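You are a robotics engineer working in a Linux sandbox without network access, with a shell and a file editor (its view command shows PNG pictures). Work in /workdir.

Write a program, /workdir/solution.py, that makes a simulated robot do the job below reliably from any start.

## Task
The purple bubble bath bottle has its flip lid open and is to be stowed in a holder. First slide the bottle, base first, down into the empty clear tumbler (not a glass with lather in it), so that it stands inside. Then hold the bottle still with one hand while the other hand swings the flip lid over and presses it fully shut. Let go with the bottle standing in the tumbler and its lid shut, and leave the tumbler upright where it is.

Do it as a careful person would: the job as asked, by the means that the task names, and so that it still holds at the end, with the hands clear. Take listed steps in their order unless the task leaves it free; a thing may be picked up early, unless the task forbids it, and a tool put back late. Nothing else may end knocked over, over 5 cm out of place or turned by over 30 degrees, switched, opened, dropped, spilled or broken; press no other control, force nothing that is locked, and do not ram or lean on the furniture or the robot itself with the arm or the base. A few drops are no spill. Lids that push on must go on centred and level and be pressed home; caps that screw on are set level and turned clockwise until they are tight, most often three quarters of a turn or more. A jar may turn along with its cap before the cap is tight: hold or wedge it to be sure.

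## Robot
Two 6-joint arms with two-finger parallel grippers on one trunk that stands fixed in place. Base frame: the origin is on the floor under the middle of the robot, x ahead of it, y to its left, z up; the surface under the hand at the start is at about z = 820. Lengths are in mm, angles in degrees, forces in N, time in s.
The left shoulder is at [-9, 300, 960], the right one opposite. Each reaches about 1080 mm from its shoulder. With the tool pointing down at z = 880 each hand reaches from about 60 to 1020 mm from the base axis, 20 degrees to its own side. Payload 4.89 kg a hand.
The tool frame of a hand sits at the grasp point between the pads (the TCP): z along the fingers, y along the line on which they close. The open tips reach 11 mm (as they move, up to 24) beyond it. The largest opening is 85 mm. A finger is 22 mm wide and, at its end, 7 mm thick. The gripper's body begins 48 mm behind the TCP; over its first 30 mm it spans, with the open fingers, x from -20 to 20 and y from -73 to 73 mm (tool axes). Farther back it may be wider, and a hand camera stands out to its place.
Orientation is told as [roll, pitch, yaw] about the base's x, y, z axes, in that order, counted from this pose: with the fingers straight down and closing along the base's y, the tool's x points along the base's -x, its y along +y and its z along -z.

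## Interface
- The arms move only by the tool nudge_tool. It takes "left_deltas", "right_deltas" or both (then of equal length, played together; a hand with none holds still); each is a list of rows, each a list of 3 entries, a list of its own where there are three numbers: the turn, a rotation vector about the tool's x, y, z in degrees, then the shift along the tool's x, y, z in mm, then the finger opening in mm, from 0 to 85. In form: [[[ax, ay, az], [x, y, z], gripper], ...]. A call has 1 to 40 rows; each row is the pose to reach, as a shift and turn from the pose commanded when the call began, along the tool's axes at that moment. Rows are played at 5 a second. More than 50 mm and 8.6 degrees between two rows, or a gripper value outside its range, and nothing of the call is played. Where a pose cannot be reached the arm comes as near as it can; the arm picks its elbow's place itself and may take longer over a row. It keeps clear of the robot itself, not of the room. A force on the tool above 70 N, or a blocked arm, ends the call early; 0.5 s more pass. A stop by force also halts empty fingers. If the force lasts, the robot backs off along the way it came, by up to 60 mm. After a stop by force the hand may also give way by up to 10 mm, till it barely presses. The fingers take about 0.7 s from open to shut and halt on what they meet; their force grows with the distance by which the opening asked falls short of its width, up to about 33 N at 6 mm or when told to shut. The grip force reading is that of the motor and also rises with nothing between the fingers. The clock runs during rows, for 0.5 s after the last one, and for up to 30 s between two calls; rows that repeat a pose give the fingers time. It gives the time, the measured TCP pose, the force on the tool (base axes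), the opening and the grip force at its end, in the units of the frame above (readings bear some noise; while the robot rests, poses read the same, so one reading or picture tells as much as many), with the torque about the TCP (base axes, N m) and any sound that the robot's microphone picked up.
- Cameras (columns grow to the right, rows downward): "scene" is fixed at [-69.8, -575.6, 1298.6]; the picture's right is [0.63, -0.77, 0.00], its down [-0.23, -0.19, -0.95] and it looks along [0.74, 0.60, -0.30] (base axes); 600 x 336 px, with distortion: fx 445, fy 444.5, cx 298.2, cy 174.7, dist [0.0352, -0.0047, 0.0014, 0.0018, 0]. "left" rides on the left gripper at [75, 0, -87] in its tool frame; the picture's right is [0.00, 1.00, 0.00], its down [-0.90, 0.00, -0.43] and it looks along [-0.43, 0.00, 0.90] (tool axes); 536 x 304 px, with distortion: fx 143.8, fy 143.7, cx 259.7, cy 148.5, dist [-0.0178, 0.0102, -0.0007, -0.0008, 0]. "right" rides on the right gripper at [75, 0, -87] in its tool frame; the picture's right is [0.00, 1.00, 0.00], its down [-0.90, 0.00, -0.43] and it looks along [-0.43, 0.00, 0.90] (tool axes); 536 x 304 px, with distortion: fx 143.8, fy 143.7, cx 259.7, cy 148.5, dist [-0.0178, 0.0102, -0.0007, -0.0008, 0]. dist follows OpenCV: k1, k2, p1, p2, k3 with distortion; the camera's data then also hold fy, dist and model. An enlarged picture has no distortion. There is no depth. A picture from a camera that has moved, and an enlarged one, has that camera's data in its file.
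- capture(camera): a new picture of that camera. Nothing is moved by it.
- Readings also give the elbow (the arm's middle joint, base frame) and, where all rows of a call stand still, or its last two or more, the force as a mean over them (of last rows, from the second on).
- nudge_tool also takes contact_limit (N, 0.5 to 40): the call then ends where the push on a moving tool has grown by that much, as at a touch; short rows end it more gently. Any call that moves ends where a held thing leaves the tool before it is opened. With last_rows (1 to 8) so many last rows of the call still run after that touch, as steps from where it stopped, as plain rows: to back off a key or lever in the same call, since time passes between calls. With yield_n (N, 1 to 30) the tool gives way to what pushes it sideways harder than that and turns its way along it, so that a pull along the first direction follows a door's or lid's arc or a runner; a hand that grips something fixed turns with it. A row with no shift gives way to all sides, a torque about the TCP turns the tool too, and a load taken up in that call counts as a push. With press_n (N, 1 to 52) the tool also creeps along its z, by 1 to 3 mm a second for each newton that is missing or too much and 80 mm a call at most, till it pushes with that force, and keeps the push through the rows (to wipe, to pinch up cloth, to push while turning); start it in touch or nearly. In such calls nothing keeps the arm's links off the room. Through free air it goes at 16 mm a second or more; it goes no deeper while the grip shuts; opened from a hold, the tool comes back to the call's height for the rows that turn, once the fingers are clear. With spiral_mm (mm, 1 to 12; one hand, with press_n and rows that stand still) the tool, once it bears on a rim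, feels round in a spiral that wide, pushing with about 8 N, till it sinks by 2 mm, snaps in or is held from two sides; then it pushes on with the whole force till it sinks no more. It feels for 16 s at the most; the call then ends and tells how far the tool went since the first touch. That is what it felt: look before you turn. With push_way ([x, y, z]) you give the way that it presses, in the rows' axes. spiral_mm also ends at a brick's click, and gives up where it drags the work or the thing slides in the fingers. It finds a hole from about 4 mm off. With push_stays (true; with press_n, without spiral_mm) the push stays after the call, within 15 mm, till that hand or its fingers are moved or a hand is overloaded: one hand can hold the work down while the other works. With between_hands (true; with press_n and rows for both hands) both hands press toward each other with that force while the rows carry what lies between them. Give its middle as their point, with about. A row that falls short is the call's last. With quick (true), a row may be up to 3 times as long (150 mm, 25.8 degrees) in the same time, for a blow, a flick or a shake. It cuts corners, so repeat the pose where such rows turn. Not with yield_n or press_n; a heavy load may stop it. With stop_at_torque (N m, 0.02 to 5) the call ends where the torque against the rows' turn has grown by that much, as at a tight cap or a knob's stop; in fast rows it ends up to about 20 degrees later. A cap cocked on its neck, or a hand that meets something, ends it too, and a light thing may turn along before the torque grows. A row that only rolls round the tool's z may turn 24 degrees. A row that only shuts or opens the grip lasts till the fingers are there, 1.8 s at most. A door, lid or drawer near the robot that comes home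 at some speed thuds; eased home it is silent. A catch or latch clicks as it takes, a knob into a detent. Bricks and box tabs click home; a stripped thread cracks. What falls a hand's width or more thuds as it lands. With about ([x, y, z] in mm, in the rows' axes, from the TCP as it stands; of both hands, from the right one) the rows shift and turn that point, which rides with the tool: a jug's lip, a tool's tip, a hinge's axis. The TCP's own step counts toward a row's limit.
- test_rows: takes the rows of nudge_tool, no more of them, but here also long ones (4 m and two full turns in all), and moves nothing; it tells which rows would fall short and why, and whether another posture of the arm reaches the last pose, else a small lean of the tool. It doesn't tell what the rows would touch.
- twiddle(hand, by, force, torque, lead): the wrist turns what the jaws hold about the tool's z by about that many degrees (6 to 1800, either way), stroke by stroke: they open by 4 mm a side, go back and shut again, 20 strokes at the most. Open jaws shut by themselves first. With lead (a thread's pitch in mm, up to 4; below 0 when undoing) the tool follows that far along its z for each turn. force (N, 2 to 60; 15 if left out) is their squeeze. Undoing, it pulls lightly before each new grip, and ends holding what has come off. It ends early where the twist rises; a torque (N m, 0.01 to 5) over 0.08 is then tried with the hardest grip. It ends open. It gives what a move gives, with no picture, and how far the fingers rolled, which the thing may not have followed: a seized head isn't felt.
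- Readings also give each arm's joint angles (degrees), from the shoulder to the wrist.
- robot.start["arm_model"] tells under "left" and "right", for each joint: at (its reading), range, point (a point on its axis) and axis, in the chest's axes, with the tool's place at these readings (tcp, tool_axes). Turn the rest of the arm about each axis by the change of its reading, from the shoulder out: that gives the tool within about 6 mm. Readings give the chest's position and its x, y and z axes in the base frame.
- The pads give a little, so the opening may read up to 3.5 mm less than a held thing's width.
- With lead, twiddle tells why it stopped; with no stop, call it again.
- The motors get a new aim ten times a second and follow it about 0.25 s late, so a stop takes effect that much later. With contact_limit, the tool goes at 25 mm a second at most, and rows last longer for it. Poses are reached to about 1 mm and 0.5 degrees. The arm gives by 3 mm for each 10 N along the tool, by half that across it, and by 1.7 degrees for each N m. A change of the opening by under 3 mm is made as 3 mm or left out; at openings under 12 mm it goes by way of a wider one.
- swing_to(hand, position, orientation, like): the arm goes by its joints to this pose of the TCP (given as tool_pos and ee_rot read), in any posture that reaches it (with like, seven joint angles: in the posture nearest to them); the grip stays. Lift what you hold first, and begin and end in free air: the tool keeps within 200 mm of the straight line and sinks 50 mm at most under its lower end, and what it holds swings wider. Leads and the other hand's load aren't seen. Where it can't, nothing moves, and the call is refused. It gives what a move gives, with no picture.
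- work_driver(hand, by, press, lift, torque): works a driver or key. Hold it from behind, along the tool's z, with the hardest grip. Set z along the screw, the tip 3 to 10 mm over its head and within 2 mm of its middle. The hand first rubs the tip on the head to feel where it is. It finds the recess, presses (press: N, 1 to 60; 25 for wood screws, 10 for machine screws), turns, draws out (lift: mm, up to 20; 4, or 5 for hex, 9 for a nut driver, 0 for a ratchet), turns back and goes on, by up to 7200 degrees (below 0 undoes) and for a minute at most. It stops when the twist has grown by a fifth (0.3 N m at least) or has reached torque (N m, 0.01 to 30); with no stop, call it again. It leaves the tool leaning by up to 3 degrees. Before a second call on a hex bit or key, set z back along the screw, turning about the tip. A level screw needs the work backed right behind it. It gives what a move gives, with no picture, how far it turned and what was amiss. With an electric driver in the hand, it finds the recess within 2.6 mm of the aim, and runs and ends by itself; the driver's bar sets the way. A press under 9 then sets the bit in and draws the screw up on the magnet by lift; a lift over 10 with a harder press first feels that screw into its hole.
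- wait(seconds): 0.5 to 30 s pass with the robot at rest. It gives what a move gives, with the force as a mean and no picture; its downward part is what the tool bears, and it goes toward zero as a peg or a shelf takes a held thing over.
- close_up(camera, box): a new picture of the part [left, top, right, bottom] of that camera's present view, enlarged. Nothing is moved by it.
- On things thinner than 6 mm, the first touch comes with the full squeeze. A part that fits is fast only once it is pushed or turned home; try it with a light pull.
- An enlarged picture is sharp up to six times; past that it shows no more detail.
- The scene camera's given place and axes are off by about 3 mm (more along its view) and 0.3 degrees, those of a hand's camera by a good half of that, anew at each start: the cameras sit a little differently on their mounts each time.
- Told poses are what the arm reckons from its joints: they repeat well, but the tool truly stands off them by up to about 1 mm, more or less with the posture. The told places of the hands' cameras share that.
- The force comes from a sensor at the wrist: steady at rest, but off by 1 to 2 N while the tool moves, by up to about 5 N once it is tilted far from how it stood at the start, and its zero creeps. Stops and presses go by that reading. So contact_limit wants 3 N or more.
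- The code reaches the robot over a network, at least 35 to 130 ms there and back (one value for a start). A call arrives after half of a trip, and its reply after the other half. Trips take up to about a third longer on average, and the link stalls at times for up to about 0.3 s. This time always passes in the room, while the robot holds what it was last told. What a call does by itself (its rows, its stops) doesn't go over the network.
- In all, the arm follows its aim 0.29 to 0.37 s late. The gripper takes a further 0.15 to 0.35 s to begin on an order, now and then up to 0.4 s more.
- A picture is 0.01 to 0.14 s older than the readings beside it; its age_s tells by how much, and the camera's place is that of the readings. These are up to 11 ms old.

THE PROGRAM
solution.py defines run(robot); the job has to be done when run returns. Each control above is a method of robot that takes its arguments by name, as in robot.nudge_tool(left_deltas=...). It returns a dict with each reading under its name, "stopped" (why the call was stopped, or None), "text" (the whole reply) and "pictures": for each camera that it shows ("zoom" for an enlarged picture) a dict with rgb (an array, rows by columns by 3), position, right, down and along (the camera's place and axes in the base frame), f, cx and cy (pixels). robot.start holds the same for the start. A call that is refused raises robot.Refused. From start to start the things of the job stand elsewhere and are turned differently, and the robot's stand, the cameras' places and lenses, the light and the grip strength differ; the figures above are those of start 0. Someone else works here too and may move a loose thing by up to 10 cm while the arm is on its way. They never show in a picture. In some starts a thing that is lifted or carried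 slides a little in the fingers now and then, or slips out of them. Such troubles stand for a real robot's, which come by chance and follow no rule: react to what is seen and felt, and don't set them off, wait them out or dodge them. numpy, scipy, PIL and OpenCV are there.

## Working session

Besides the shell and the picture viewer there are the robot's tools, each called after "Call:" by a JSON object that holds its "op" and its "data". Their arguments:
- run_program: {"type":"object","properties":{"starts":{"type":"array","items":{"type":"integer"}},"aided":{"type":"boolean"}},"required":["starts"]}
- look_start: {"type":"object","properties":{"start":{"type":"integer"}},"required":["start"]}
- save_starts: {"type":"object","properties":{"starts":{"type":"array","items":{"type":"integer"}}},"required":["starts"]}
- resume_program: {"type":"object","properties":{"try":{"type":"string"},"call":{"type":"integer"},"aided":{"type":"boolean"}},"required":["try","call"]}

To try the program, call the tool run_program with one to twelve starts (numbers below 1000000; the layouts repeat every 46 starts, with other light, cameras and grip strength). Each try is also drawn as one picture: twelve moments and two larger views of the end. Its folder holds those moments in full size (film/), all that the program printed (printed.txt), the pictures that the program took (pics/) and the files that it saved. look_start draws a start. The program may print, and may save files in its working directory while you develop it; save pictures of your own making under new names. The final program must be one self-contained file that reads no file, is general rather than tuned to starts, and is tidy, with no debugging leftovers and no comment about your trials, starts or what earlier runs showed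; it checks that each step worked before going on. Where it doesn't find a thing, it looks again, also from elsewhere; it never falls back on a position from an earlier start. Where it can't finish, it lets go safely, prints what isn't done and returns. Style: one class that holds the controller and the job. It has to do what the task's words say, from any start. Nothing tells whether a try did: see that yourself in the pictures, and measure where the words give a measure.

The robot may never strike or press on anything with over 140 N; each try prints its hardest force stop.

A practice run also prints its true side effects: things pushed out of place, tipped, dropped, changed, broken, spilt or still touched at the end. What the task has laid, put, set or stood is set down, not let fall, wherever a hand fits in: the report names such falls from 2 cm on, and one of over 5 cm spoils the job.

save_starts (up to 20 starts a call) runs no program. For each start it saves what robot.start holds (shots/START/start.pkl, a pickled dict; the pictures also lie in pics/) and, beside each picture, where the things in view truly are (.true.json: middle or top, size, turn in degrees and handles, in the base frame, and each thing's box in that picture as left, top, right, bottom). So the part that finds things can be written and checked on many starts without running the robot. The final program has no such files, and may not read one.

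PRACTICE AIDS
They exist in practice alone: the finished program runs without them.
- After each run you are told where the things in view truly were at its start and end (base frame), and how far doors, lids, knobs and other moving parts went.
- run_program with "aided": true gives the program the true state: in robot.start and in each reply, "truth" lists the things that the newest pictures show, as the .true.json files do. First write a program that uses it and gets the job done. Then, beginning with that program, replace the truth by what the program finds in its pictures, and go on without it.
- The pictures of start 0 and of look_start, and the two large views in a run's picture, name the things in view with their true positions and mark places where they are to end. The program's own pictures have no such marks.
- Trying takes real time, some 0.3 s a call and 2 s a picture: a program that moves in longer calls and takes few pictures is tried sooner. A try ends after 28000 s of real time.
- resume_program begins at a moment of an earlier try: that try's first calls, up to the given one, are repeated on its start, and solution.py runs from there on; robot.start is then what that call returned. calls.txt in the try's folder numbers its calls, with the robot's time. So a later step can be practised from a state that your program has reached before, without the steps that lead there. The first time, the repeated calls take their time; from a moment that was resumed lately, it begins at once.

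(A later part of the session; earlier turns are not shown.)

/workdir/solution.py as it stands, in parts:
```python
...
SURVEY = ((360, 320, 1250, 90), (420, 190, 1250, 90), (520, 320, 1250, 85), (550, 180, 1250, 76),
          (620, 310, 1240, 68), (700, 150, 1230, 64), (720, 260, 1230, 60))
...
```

View /tmp/ends.png

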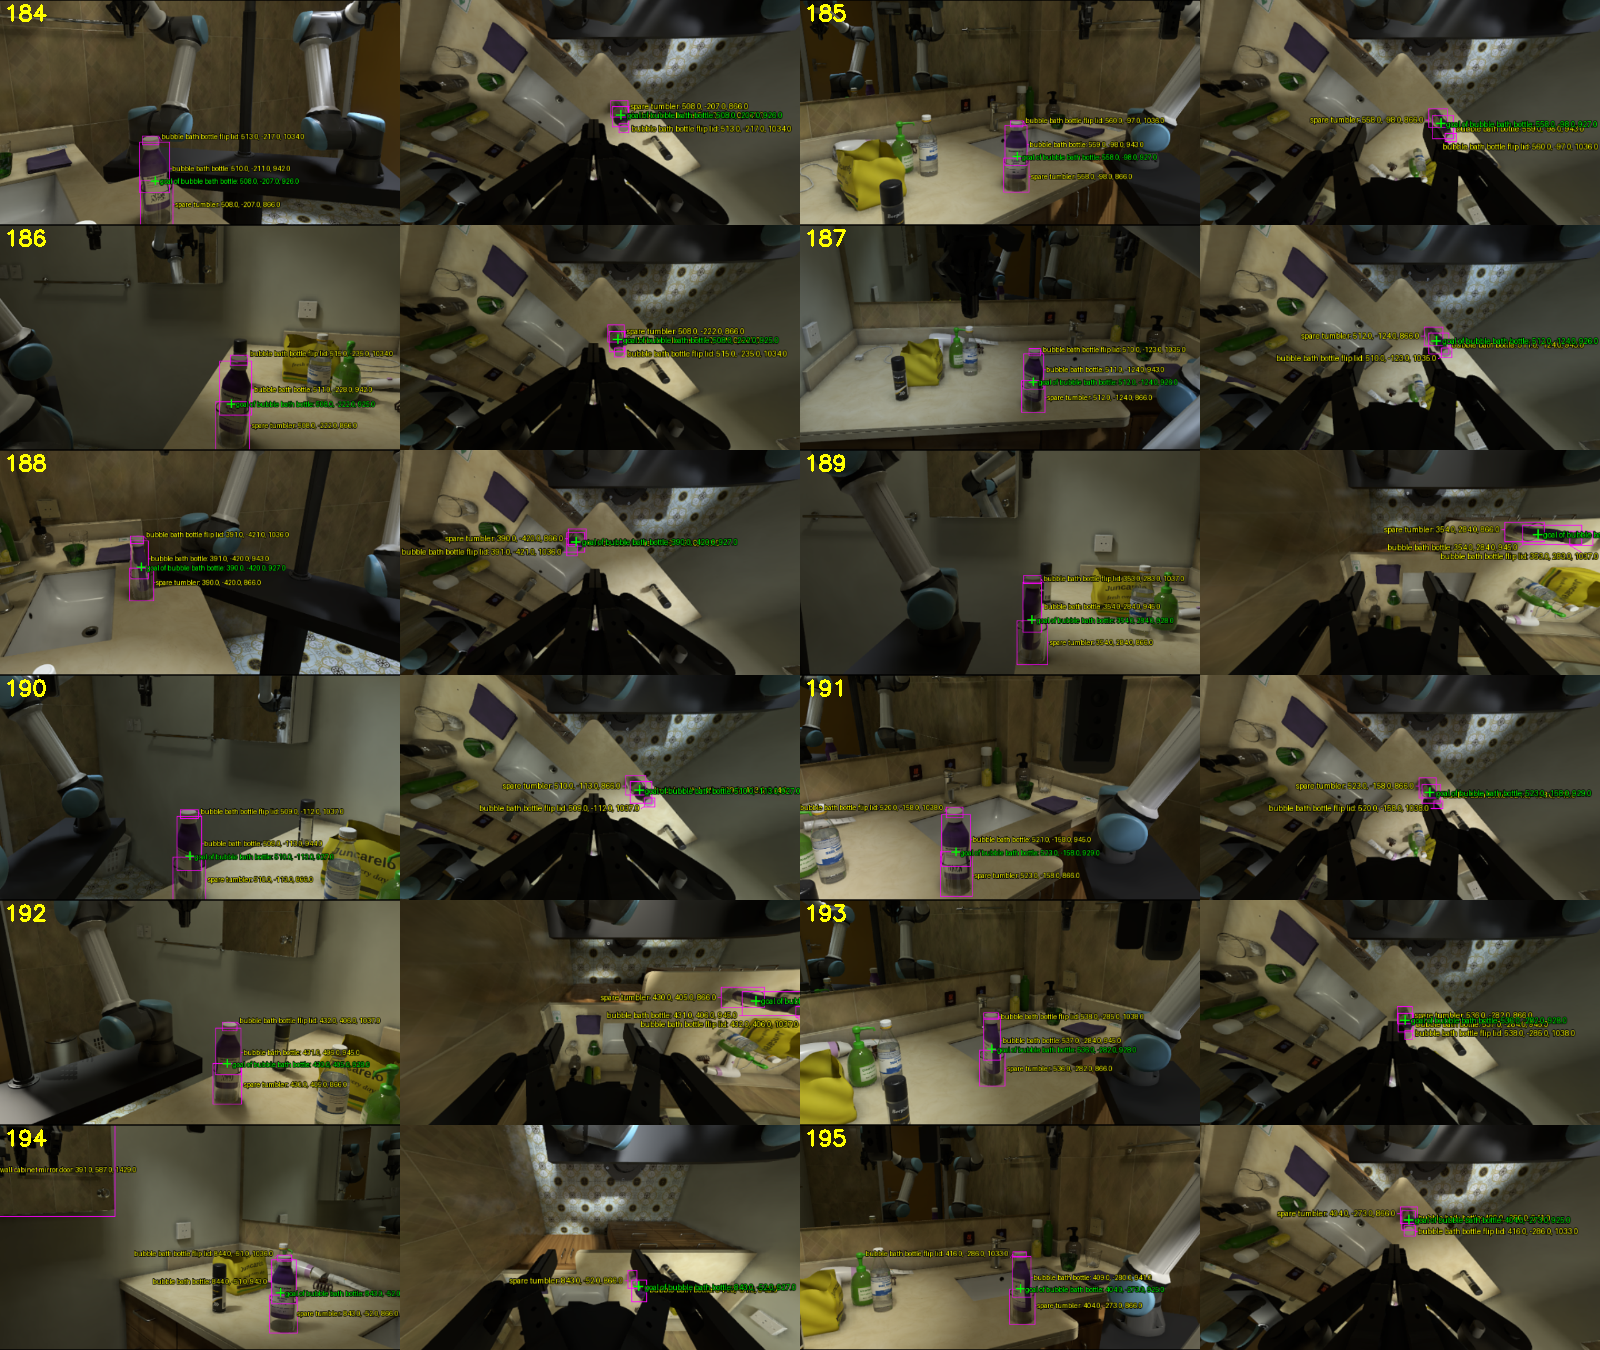

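Call:
{"op": "run_program", "data": {"starts": [196,197,198,199,200,201,202,203,204,205,206,207]}}

```text
start 196: the program ran to its end; ended at 227 s after 116 calls; force stops 0; side effects: none; picture: runs/056_start196/film.png
truly, at the start (base frame, mm): bubble bath bottle middle [415.0, 169.0, 908.0], turned 49.0 degrees; spare tumbler middle [366.0, 21.0, 866.0], turned -89.0 degrees; bubble bath bottle flip lid middle [392.0, 188.0, 1014.0], turned to 110.0 degrees (shut 0.0, open 150.0); white lid middle [685.0, 445.0, 1030.0], turned -60.0 degrees; lid middle [430.0, 585.0, 964.0], turned -90.0 degrees; deodorant can middle [430.0, 585.0, 897.0], turned -90.0 degrees; water bottle middle [685.0, 445.0, 926.0], turned -60.0 degrees; dish soap pump middle [773.0, 499.0, 991.0], slid to -0.0 (shut 0.0, open 15.0)
truly, at the end (base frame, mm): bubble bath bottle middle [366.0, 18.0, 943.0], turned 109.0 degrees; spare tumbler middle [366.0, 21.0, 866.0], turned -89.0 degrees; bubble bath bottle flip lid middle [367.0, 15.0, 1036.0], turned to -0.0 degrees (shut 0.0, open 150.0); lid middle [430.0, 585.0, 964.0], turned -90.0 degrees
truly, parts that move: bubble bath bottle flip lid turns from 0 (shut) to 150 (open) degrees: 110 at the start, -0 to 110.4 on the way, -0 at the end; dish soap pump slides from 0 (shut) to 15 (open) mm: -0 at the start, -0 to -0 on the way, -0 at the end; tap lever turns from 0 (shut) to 25 (open) degrees: -0 at the start, -0 to -0 on the way, -0 at the end; temperature lever turns from -45 (shut) to 45 (open) degrees: -3 at the start, -3 to -3 on the way, -3 at the end; foam soap pump slides from 0 (shut) to 15 (open) mm: -0 at the start, -0 to -0 on the way, -0 at the end
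Done: the bottle stands in the tumbler with its lid shut.

start 197: the program ran to its end; ended at 251 s after 134 calls; force stops 0; side effects: none; picture: runs/056_start197/film.png
truly, at the start (base frame, mm): bubble bath bottle middle [873.0, 67.0, 908.0], turned 61.0 degrees; spare tumbler middle [608.0, -222.0, 866.0], turned 163.0 degrees; bubble bath bottle flip lid middle [847.0, 82.0, 1014.0], turned to 110.0 degrees (shut 0.0, open 150.0); white lid middle [870.0, -170.0, 1030.0], turned -105.0 degrees
truly, at the end (base frame, mm): bubble bath bottle middle [609.0, -223.0, 944.0], turned 24.0 degrees; spare tumbler middle [608.0, -223.0, 866.0], turned 162.0 degrees; bubble bath bottle flip lid middle [611.0, -223.0, 1037.0], turned to -0.0 degrees (shut 0.0, open 150.0)
truly, parts that move: bubble bath bottle flip lid turns from 0 (shut) to 150 (open) degrees: 110 at the start, -0 to 110.4 on the way, -0 at the end; wall cabinet mirror door turns from 0 (shut) to 105 (open) degrees: 0 at the start, 0 to 0 on the way, 0 at the end; dish soap pump slides from 0 (shut) to 15 (open) mm: -0 at the start, -0 to -0 on the way, -0 at the end; top right drawer slides from 0 (shut) to 380 (open) mm: 0 at the start, 0 to 0 on the way, 0 at the end; top left drawer slides from 0 (shut) to 380 (open) mm: 0 at the start, 0 to 0 on the way, 0 at the end; brown hair clip wing turns from 0 (shut) to 50 (open) degrees: -0 at the start, -0 to -0 on the way, -0 at the end
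Done: the bottle stands in the tumbler with its lid shut.

start 198: the program ran to its end; ended at 196 s after 110 calls; force stops 0; side effects: none; picture: runs/056_start198/film.png
truly, at the start (base frame, mm): bubble bath bottle middle [735.0, -98.0, 908.0], turned -109.0 degrees; spare tumbler middle [409.0, -253.0, 866.0], turned -116.0 degrees; bubble bath bottle flip lid middle [763.0, -108.0, 1014.0], turned to 110.0 degrees (shut 0.0, open 150.0); white lid middle [870.0, -170.0, 1030.0], turned -105.0 degrees
truly, at the end (base frame, mm): bubble bath bottle middle [409.0, -254.0, 946.0], turned -167.0 degrees; spare tumbler middle [409.0, -253.0, 866.0], turned -115.0 degrees; bubble bath bottle flip lid middle [410.0, -254.0, 1039.0], turned to -0.0 degrees (shut 0.0, open 150.0)
truly, parts that move: bubble bath bottle flip lid turns from 0 (shut) to 150 (open) degrees: 110 at the start, -0 to 110.3 on the way, -0 at the end; wall cabinet mirror door turns from 0 (shut) to 105 (open) degrees: 0 at the start, 0 to 0 on the way, 0 at the end; dish soap pump slides from 0 (shut) to 15 (open) mm: -0 at the start, -0 to -0 on the way, -0 at the end; top right drawer slides from 0 (shut) to 380 (open) mm: 0 at the start, 0 to 0 on the way, 0 at the end; brown hair clip wing turns from 0 (shut) to 50 (open) degrees: -0 at the start, -0 to -0 on the way, -0 at the end; hair dryer switch slides from 0 (shut) to 22 (open) mm: -0 at the start, -0 to -0 on the way, -0 at the end
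Done: the bottle stands in the tumbler with its lid shut.

start 199: the program ran to its end; ended at 180 s after 110 calls; force stops 0; side effects: none; picture: runs/056_start199/film.png
truly, at the start (base frame, mm): bubble bath bottle middle [899.0, 93.0, 908.0], turned 158.0 degrees; spare tumbler middle [588.0, 11.0, 866.0], turned 107.0 degrees; bubble bath bottle flip lid middle [888.0, 65.0, 1014.0], turned to 110.0 degrees (shut 0.0, open 150.0); lid middle [911.0, 233.0, 964.0], turned -135.0 degrees; deodorant can middle [911.0, 233.0, 897.0], turned -135.0 degrees; wall cabinet mirror door middle [762.0, 634.0, 1429.0], turned to 0.0 degrees (shut 0.0, open 105.0)
truly, at the end (base frame, mm): bubble bath bottle middle [588.0, 9.0, 943.0], turned 145.0 degrees; spare tumbler middle [587.0, 11.0, 866.0], turned 109.0 degrees; bubble bath bottle flip lid middle [589.0, 8.0, 1036.0], turned to -0.0 degrees (shut 0.0, open 150.0)
truly, parts that move: bubble bath bottle flip lid turns from 0 (shut) to 150 (open) degrees: 110 at the start, -0 to 110.3 on the way, -0 at the end; wall cabinet mirror door turns from 0 (shut) to 105 (open) degrees: 0 at the start, 0 to 0 on the way, 0 at the end; dish soap pump slides from 0 (shut) to 15 (open) mm: -0 at the start, -0 to -0 on the way, -0 at the end; top right drawer slides from 0 (shut) to 380 (open) mm: 0 at the start, 0 to 0 on the way, 0 at the end; top left drawer slides from 0 (shut) to 380 (open) mm: 0 at the start, 0 to 0 on the way, 0 at the end
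Done: the bottle stands in the tumbler with its lid shut.

start 200: the program ran to its end; ended at 645 s after 315 calls; force stops 0; side effects: none; picture: runs/056_start200/film.png
truly, at the start (base frame, mm): bubble bath bottle middle [471.0, 633.0, 908.0], turned 97.0 degrees; spare tumbler middle [488.0, 199.0, 866.0], turned -170.0 degrees; bubble bath bottle flip lid middle [442.0, 629.0, 1014.0], turned to 110.0 degrees (shut 0.0, open 150.0); wall cabinet mirror door middle [41.0, 937.0, 1429.0], turned to 0.0 degrees (shut 0.0, open 105.0); lid middle [430.0, 731.0, 964.0], turned -90.0 degrees; deodorant can middle [430.0, 731.0, 897.0], turned -90.0 degrees
truly, at the end (base frame, mm): bubble bath bottle middle [492.0, 197.0, 947.0], turned -121.0 degrees; spare tumbler middle [491.0, 201.0, 866.0], turned -166.0 degrees; bubble bath bottle flip lid middle [494.0, 192.0, 1040.0], turned to -0.0 degrees (shut 0.0, open 150.0)
truly, parts that move: bubble bath bottle flip lid turns from 0 (shut) to 150 (open) degrees: 110 at the start, -0 to 115.1 on the way, -0 at the end; wall cabinet mirror door turns from 0 (shut) to 105 (open) degrees: 0 at the start, 0 to 0 on the way, 0 at the end; dish soap pump slides from 0 (shut) to 15 (open) mm: -0 at the start, -0 to -0 on the way, -0 at the end; tap lever turns from 0 (shut) to 25 (open) degrees: -0 at the start, -0 to -0 on the way, -0 at the end; temperature lever turns from -45 (shut) to 45 (open) degrees: -3 at the start, -3 to -3 on the way, -3 at the end; foam soap pump slides from 0 (shut) to 15 (open) mm: -0 at the start, -0 to -0 on the way, -0 at the end; top right drawer slides from 0 (shut) to 380 (open) mm: 0 at the start, 0 to 0 on the way, 0 at the end; top left drawer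 slides from 0 (shut) to 380 (open) mm: 0 at the start, 0 to 0 on the way, 0 at the end
Setback: the bottle cannot be made out in the hand.
Setback: the bottle has slipped out of the hand.
Done: the bottle stands in the tumbler with its lid shut.

start 201: the program ran to its end; ended at 185 s after 108 calls; force stops 0; side effects: none; picture: runs/056_start201/film.png
truly, at the start (base frame, mm): bubble bath bottle middle [817.0, -78.0, 908.0], turned -66.0 degrees; spare tumbler middle [679.0, 0.0, 866.0], turned -52.0 degrees; bubble bath bottle flip lid middle [844.0, -66.0, 1014.0], turned to 110.0 degrees (shut 0.0, open 150.0); white lid middle [870.0, -240.0, 1030.0], turned -105.0 degrees
truly, at the end (base frame, mm): bubble bath bottle middle [678.0, -1.0, 943.0], turned -13.0 degrees; spare tumbler middle [677.0, 0.0, 866.0], turned -55.0 degrees; bubble bath bottle flip lid middle [679.0, -1.0, 1036.0], turned to -0.0 degrees (shut 0.0, open 150.0)
truly, parts that move: bubble bath bottle flip lid turns from 0 (shut) to 150 (open) degrees: 110 at the start, -0 to 110.3 on the way, -0 at the end; wall cabinet mirror door turns from 0 (shut) to 105 (open) degrees: 0 at the start, 0 to 0 on the way, 0 at the end; dish soap pump slides from 0 (shut) to 15 (open) mm: -0 at the start, -0 to -0 on the way, -0 at the end; top right drawer slides from 0 (shut) to 380 (open) mm: 0 at the start, 0 to 0 on the way, 0 at the end; top left drawer slides from 0 (shut) to 380 (open) mm: 0 at the start, 0 to 0 on the way, 0 at the end; brown hair clip wing turns from 0 (shut) to 50 (open) degrees: -0 at the start, -0 to -0 on the way, -0 at the end; hair dryer switch slides from 0 (shut) to 22 (open) mm: -0 at the start, -0 to -0 on the way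, -0 at the end
Done: the bottle stands in the tumbler with its lid shut.

start 202: the program ran to its end; ended at 184 s after 109 calls; force stops 0; side effects: none; picture: runs/056_start202/film.png
truly, at the start (base frame, mm): bubble bath bottle middle [563.0, 324.0, 908.0], turned -8.0 degrees; spare tumbler middle [552.0, 428.0, 866.0], turned 20.0 degrees; bubble bath bottle flip lid middle [567.0, 353.0, 1014.0], turned to 110.0 degrees (shut 0.0, open 150.0); lid middle [430.0, 661.0, 964.0], turned -90.0 degrees; white lid middle [685.0, 495.0, 1030.0], turned -60.0 degrees; deodorant can middle [430.0, 661.0, 897.0], turned -90.0 degrees
truly, at the end (base frame, mm): bubble bath bottle middle [552.0, 429.0, 944.0], turned -37.0 degrees; spare tumbler middle [553.0, 429.0, 866.0], turned 22.0 degrees; bubble bath bottle flip lid middle [552.0, 429.0, 1037.0], turned to -0.0 degrees (shut 0.0, open 150.0)
truly, parts that move: bubble bath bottle flip lid turns from 0 (shut) to 150 (open) degrees: 110 at the start, -0 to 110.2 on the way, -0 at the end; dish soap pump slides from 0 (shut) to 15 (open) mm: -0 at the start, -0 to -0 on the way, -0 at the end; foam soap pump slides from 0 (shut) to 15 (open) mm: -0 at the start, -0 to -0 on the way, -0 at the end; tap lever turns from 0 (shut) to 25 (open) degrees: -0 at the start, -0 to -0 on the way, -0 at the end; temperature lever turns from -45 (shut) to 45 (open) degrees: -3 at the start, -3 to -3 on the way, -3 at the end; socket lid turns from 0 (shut) to 100 (open) degrees: -0 at the start, -0 to -0 on the way, -0 at the end; brown hair clip wing turns from 0 (shut) to 50 (open) degrees: -0 at the start, -0 to -0 on the way, -0 at the end; drain stopper turns from 0 (shut) to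 90 (open) degrees: 90 at the start, 90 to 90 on the way, 90 at the end
Done: the bottle stands in the tumbler with its lid shut.

start 203: the program ran to its end; ended at 236 s after 129 calls; force stops 0; side effects: none; picture: runs/056_start203/film.png
truly, at the start (base frame, mm): bubble bath bottle middle [653.0, -85.0, 908.0], turned -99.0 degrees; spare tumbler middle [767.0, 0.0, 866.0], turned 129.0 degrees; bubble bath bottle flip lid middle [682.0, -90.0, 1014.0], turned to 110.0 degrees (shut 0.0, open 150.0)
truly, at the end (base frame, mm): bubble bath bottle middle [768.0, 1.0, 946.0], turned -132.0 degrees; spare tumbler middle [767.0, 0.0, 866.0], turned 132.0 degrees; bubble bath bottle flip lid middle [768.0, 2.0, 1038.0], turned to -0.0 degrees (shut 0.0, open 150.0)
truly, parts that move: bubble bath bottle flip lid turns from 0 (shut) to 150 (open) degrees: 110 at the start, -0 to 110.4 on the way, -0 at the end; wall cabinet mirror door turns from 0 (shut) to 105 (open) degrees: 0 at the start, 0 to 0 on the way, 0 at the end; dish soap pump slides from 0 (shut) to 15 (open) mm: -0 at the start, -0 to -0 on the way, -0 at the end; top right drawer slides from 0 (shut) to 380 (open) mm: 0 at the start, 0 to 0 on the way, 0 at the end; brown hair clip wing turns from 0 (shut) to 50 (open) degrees: -0 at the start, -0 to -0 on the way, -0 at the end; hair dryer switch slides from 0 (shut) to 22 (open) mm: -0 at the start, -0 to -0 on the way, -0 at the end
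Done: the bottle stands in the tumbler with its lid shut.

start 204: the program ran to its end; ended at 190 s after 108 calls; force stops 0; side effects: none; picture: runs/056_start204/film.png
truly, at the start (base frame, mm): bubble bath bottle middle [829.0, -16.0, 908.0], turned -70.0 degrees; spare tumbler middle [483.0, -242.0, 866.0], turned 74.0 degrees; bubble bath bottle flip lid middle [858.0, -6.0, 1014.0], turned to 110.0 degrees (shut 0.0, open 150.0); lid middle [771.0, 93.0, 964.0], turned -135.0 degrees; deodorant can middle [771.0, 93.0, 897.0], turned -135.0 degrees
truly, at the end (base frame, mm): bubble bath bottle middle [483.0, -244.0, 943.0], turned -119.0 degrees; spare tumbler middle [483.0, -244.0, 866.0], turned 73.0 degrees; bubble bath bottle flip lid middle [482.0, -244.0, 1036.0], turned to -0.0 degrees (shut 0.0, open 150.0)
truly, parts that move: bubble bath bottle flip lid turns from 0 (shut) to 150 (open) degrees: 110 at the start, -0 to 110.3 on the way, -0 at the end; wall cabinet mirror door turns from 0 (shut) to 105 (open) degrees: 0 at the start, 0 to 0 on the way, 0 at the end; dish soap pump slides from 0 (shut) to 15 (open) mm: -0 at the start, -0 to -0 on the way, -0 at the end; top right drawer slides from 0 (shut) to 380 (open) mm: 0 at the start, 0 to 0 on the way, 0 at the end; brown hair clip wing turns from 0 (shut) to 50 (open) degrees: -0 at the start, -0 to -0 on the way, -0 at the end; top left drawer slides from 0 (shut) to 380 (open) mm: 0 at the start, 0 to 0 on the way, 0 at the end
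Done: the bottle stands in the tumbler with its lid shut.

start 205: the program ran to its end; ended at 255 s after 130 calls; force stops 0; side effects: none; picture: runs/056_start205/film.png
truly, at the start (base frame, mm): bubble bath bottle middle [926.0, 52.0, 908.0], turned 94.0 degrees; spare tumbler middle [762.0, -15.0, 866.0], turned -15.0 degrees; bubble bath bottle flip lid middle [896.0, 50.0, 1014.0], turned to 110.0 degrees (shut 0.0, open 150.0)
truly, at the end (base frame, mm): bubble bath bottle middle [762.0, -15.0, 945.0], turned 134.0 degrees; spare tumbler middle [762.0, -14.0, 866.0], turned -13.0 degrees; bubble bath bottle flip lid middle [763.0, -16.0, 1037.0], turned to -0.0 degrees (shut 0.0, open 150.0)
truly, parts that move: bubble bath bottle flip lid turns from 0 (shut) to 150 (open) degrees: 110 at the start, -0 to 110.3 on the way, -0 at the end; wall cabinet mirror door turns from 0 (shut) to 105 (open) degrees: 0 at the start, 0 to 0 on the way, 0 at the end; dish soap pump slides from 0 (shut) to 15 (open) mm: -0 at the start, -0 to -0 on the way, -0 at the end; top right drawer slides from 0 (shut) to 380 (open) mm: 0 at the start, 0 to 0 on the way, 0 at the end; top left drawer slides from 0 (shut) to 380 (open) mm: 0 at the start, 0 to 0 on the way, 0 at the end; hair dryer switch slides from 0 (shut) to 22 (open) mm: -0 at the start, -0 to -0 on the way, -0 at the end
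Done: the bottle stands in the tumbler with its lid shut.

start 206: the program ran to its end; ended at 196 s after 107 calls; force stops 0; side effects: none; picture: runs/056_start206/film.png
truly, at the start (base frame, mm): bubble bath bottle middle [678.0, -158.0, 908.0], turned -5.0 degrees; spare tumbler middle [753.0, 12.0, 866.0], turned 125.0 degrees; bubble bath bottle flip lid middle [681.0, -128.0, 1014.0], turned to 110.0 degrees (shut 0.0, open 150.0); lid middle [844.0, 166.0, 964.0], turned -135.0 degrees
truly, at the end (base frame, mm): bubble bath bottle middle [754.0, 13.0, 943.0], turned 36.0 degrees; spare tumbler middle [753.0, 13.0, 866.0], turned 124.0 degrees; bubble bath bottle flip lid middle [754.0, 12.0, 1036.0], turned to -0.0 degrees (shut 0.0, open 150.0)
truly, parts that move: bubble bath bottle flip lid turns from 0 (shut) to 150 (open) degrees: 110 at the start, -0 to 110.3 on the way, -0 at the end; wall cabinet mirror door turns from 0 (shut) to 105 (open) degrees: 0 at the start, 0 to 0 on the way, 0 at the end; dish soap pump slides from 0 (shut) to 15 (open) mm: -0 at the start, -0 to -0 on the way, -0 at the end; top right drawer slides from 0 (shut) to 380 (open) mm: 0 at the start, 0 to 0 on the way, 0 at the end; brown hair clip wing turns from 0 (shut) to 50 (open) degrees: -0 at the start, -0 to -0 on the way, -0 at the end
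Done: the bottle stands in the tumbler with its lid shut.

start 207: the program ran to its end; ended at 190 s after 109 calls; force stops 0; side effects: none; picture: runs/056_start207/film.png
truly, at the start (base frame, mm): bubble bath bottle middle [844.0, 231.0, 908.0], turned 63.0 degrees; spare tumbler middle [740.0, -113.0, 866.0], turned 50.0 degrees; bubble bath bottle flip lid middle [818.0, 244.0, 1014.0], turned to 110.0 degrees (shut 0.0, open 150.0)
truly, at the end (base frame, mm): bubble bath bottle middle [740.0, -113.0, 945.0], turned 48.0 degrees; spare tumbler middle [740.0, -113.0, 866.0], turned 54.0 degrees; bubble bath bottle flip lid middle [741.0, -114.0, 1037.0], turned to -0.0 degrees (shut 0.0, open 150.0)
truly, parts that move: bubble bath bottle flip lid turns from 0 (shut) to 150 (open) degrees: 110 at the start, -0 to 110.3 on the way, -0 at the end; wall cabinet mirror door turns from 0 (shut) to 105 (open) degrees: 0 at the start, 0 to 0 on the way, 0 at the end; dish soap pump slides from 0 (shut) to 15 (open) mm: -0 at the start, -0 to -0 on the way, -0 at the end; top left drawer slides from 0 (shut) to 380 (open) mm: 0 at the start, 0 to 0 on the way, 0 at the end; top right drawer slides from 0 (shut) to 380 (open) mm: 0 at the start, 0 to 0 on the way, 0 at the end; brown hair clip wing turns from 0 (shut) to 50 (open) degrees: -0 at the start, -0 to -0 on the way, -0 at the end; hair dryer switch slides from 0 (shut) to 22 (open) mm: -0 at the start, -0 to -0 on the way, -0 at the end
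Done: the bottle stands in the tumbler with its lid shut.
```

View /workdir/runs/056_start200/film.png

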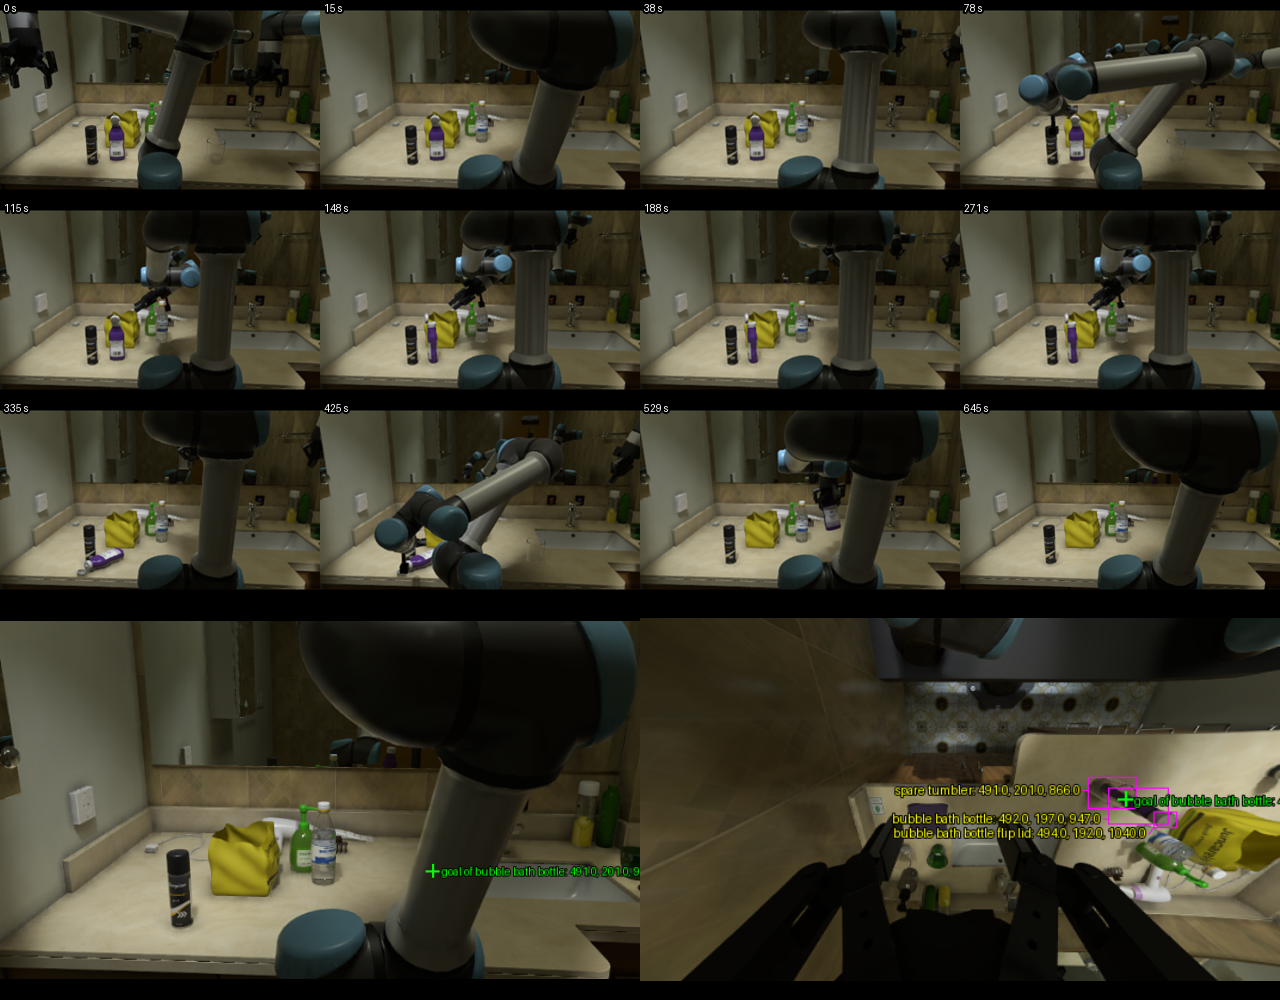

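```bash
cd /workdir; python - <<'E'
import re
L=[l.split() for l in open('runs/056_start200/calls.txt')]
s=''
for l in L:
    s+=(' %s:%s'%(l[0],l[1]) if l[3]=='nudge_tool' else {'capture':' c','close_up':' z'}.get(l[3],' ?'))
print(re.sub(r'( \d+:[\d.]+ c){5,}',' SURVEY',s)[:1500])
E
cmp solution.py dev/main_055.py && echo same
```

```text
 c c c c c c 7:3.1 8:5.7 9:9.6 c 11:15.0 SURVEY 38:44.2 39:48.3 c 41:72.9 42:78.3 43:81.1 z z z 47:95.5 48:100.8 49:103.7 50:109.1 51:112.2 52:114.8 53:120.2 54:121.9 z z z 58:124.3 z z z 62:126.8 z z z 66:129.5 67:131.9 z z z 71:136.5 72:138.6 73:140.9 74:143.1 75:148.4 76:150.1 77:151.6 78:156.9 79:158.1 c c c 83:160.9 SURVEY 112:192.3 113:196.3 c 115:222.3 116:227.7 117:230.6 z z z 121:254.6 122:257.6 123:263.2 124:267.9 125:270.6 126:276.3 127:278.4 z z z 131:281.0 z z z 135:283.5 z z z 139:286.3 140:288.8 z z z 144:294.8 145:296.9 146:310.7 147:312.4 148:313.7 149:317.8 c c c SURVEY 181:349.2 182:353.3 c 184:387.6 185:393.2 186:396.1 z z z 190:425.4 191:428.5 192:433.8 193:436.4 194:441.9 195:444.8 z z z 199:446.5 z z z 203:448.9 z z z 207:451.6 208:453.3 209:458.6 210:461.1 211:463.9 212:466.0 213:468.3 214:474.0 215:478.1 216:483.5 217:486.6 z z z 221:488.4 z z z 225:490.9 z z z 229:493.6 230:496.1 z z z 234:500.4 235:505.7 236:508.6 237:523.5 238:528.8 239:531.9 240:536.0 z z z 244:538.7 z z z 248:542.9 z z z 252:548.2 253:552.7 z z z 257:556.3 258:558.6 z z z 262:560.9 263:563.4 264:565.1 265:567.8 266:570.4 267:574.6 z z z 271:577.3 z z z 275:579.8 z z z 279:582.4 280:586.5 281:589.0 z z z 285:592.0 286:594.3 287:596.4 288:598.9 289:600.5 290:602.8 291:606.9 z z z 295:612.3 z z z 299:615.1 300:617.9 301:619.5 302:622.2 303:624.1 304:628.2 z z z 308:631.2 309:633.5 z z z 313:638.3 314:640.4 315:645.1
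same
```

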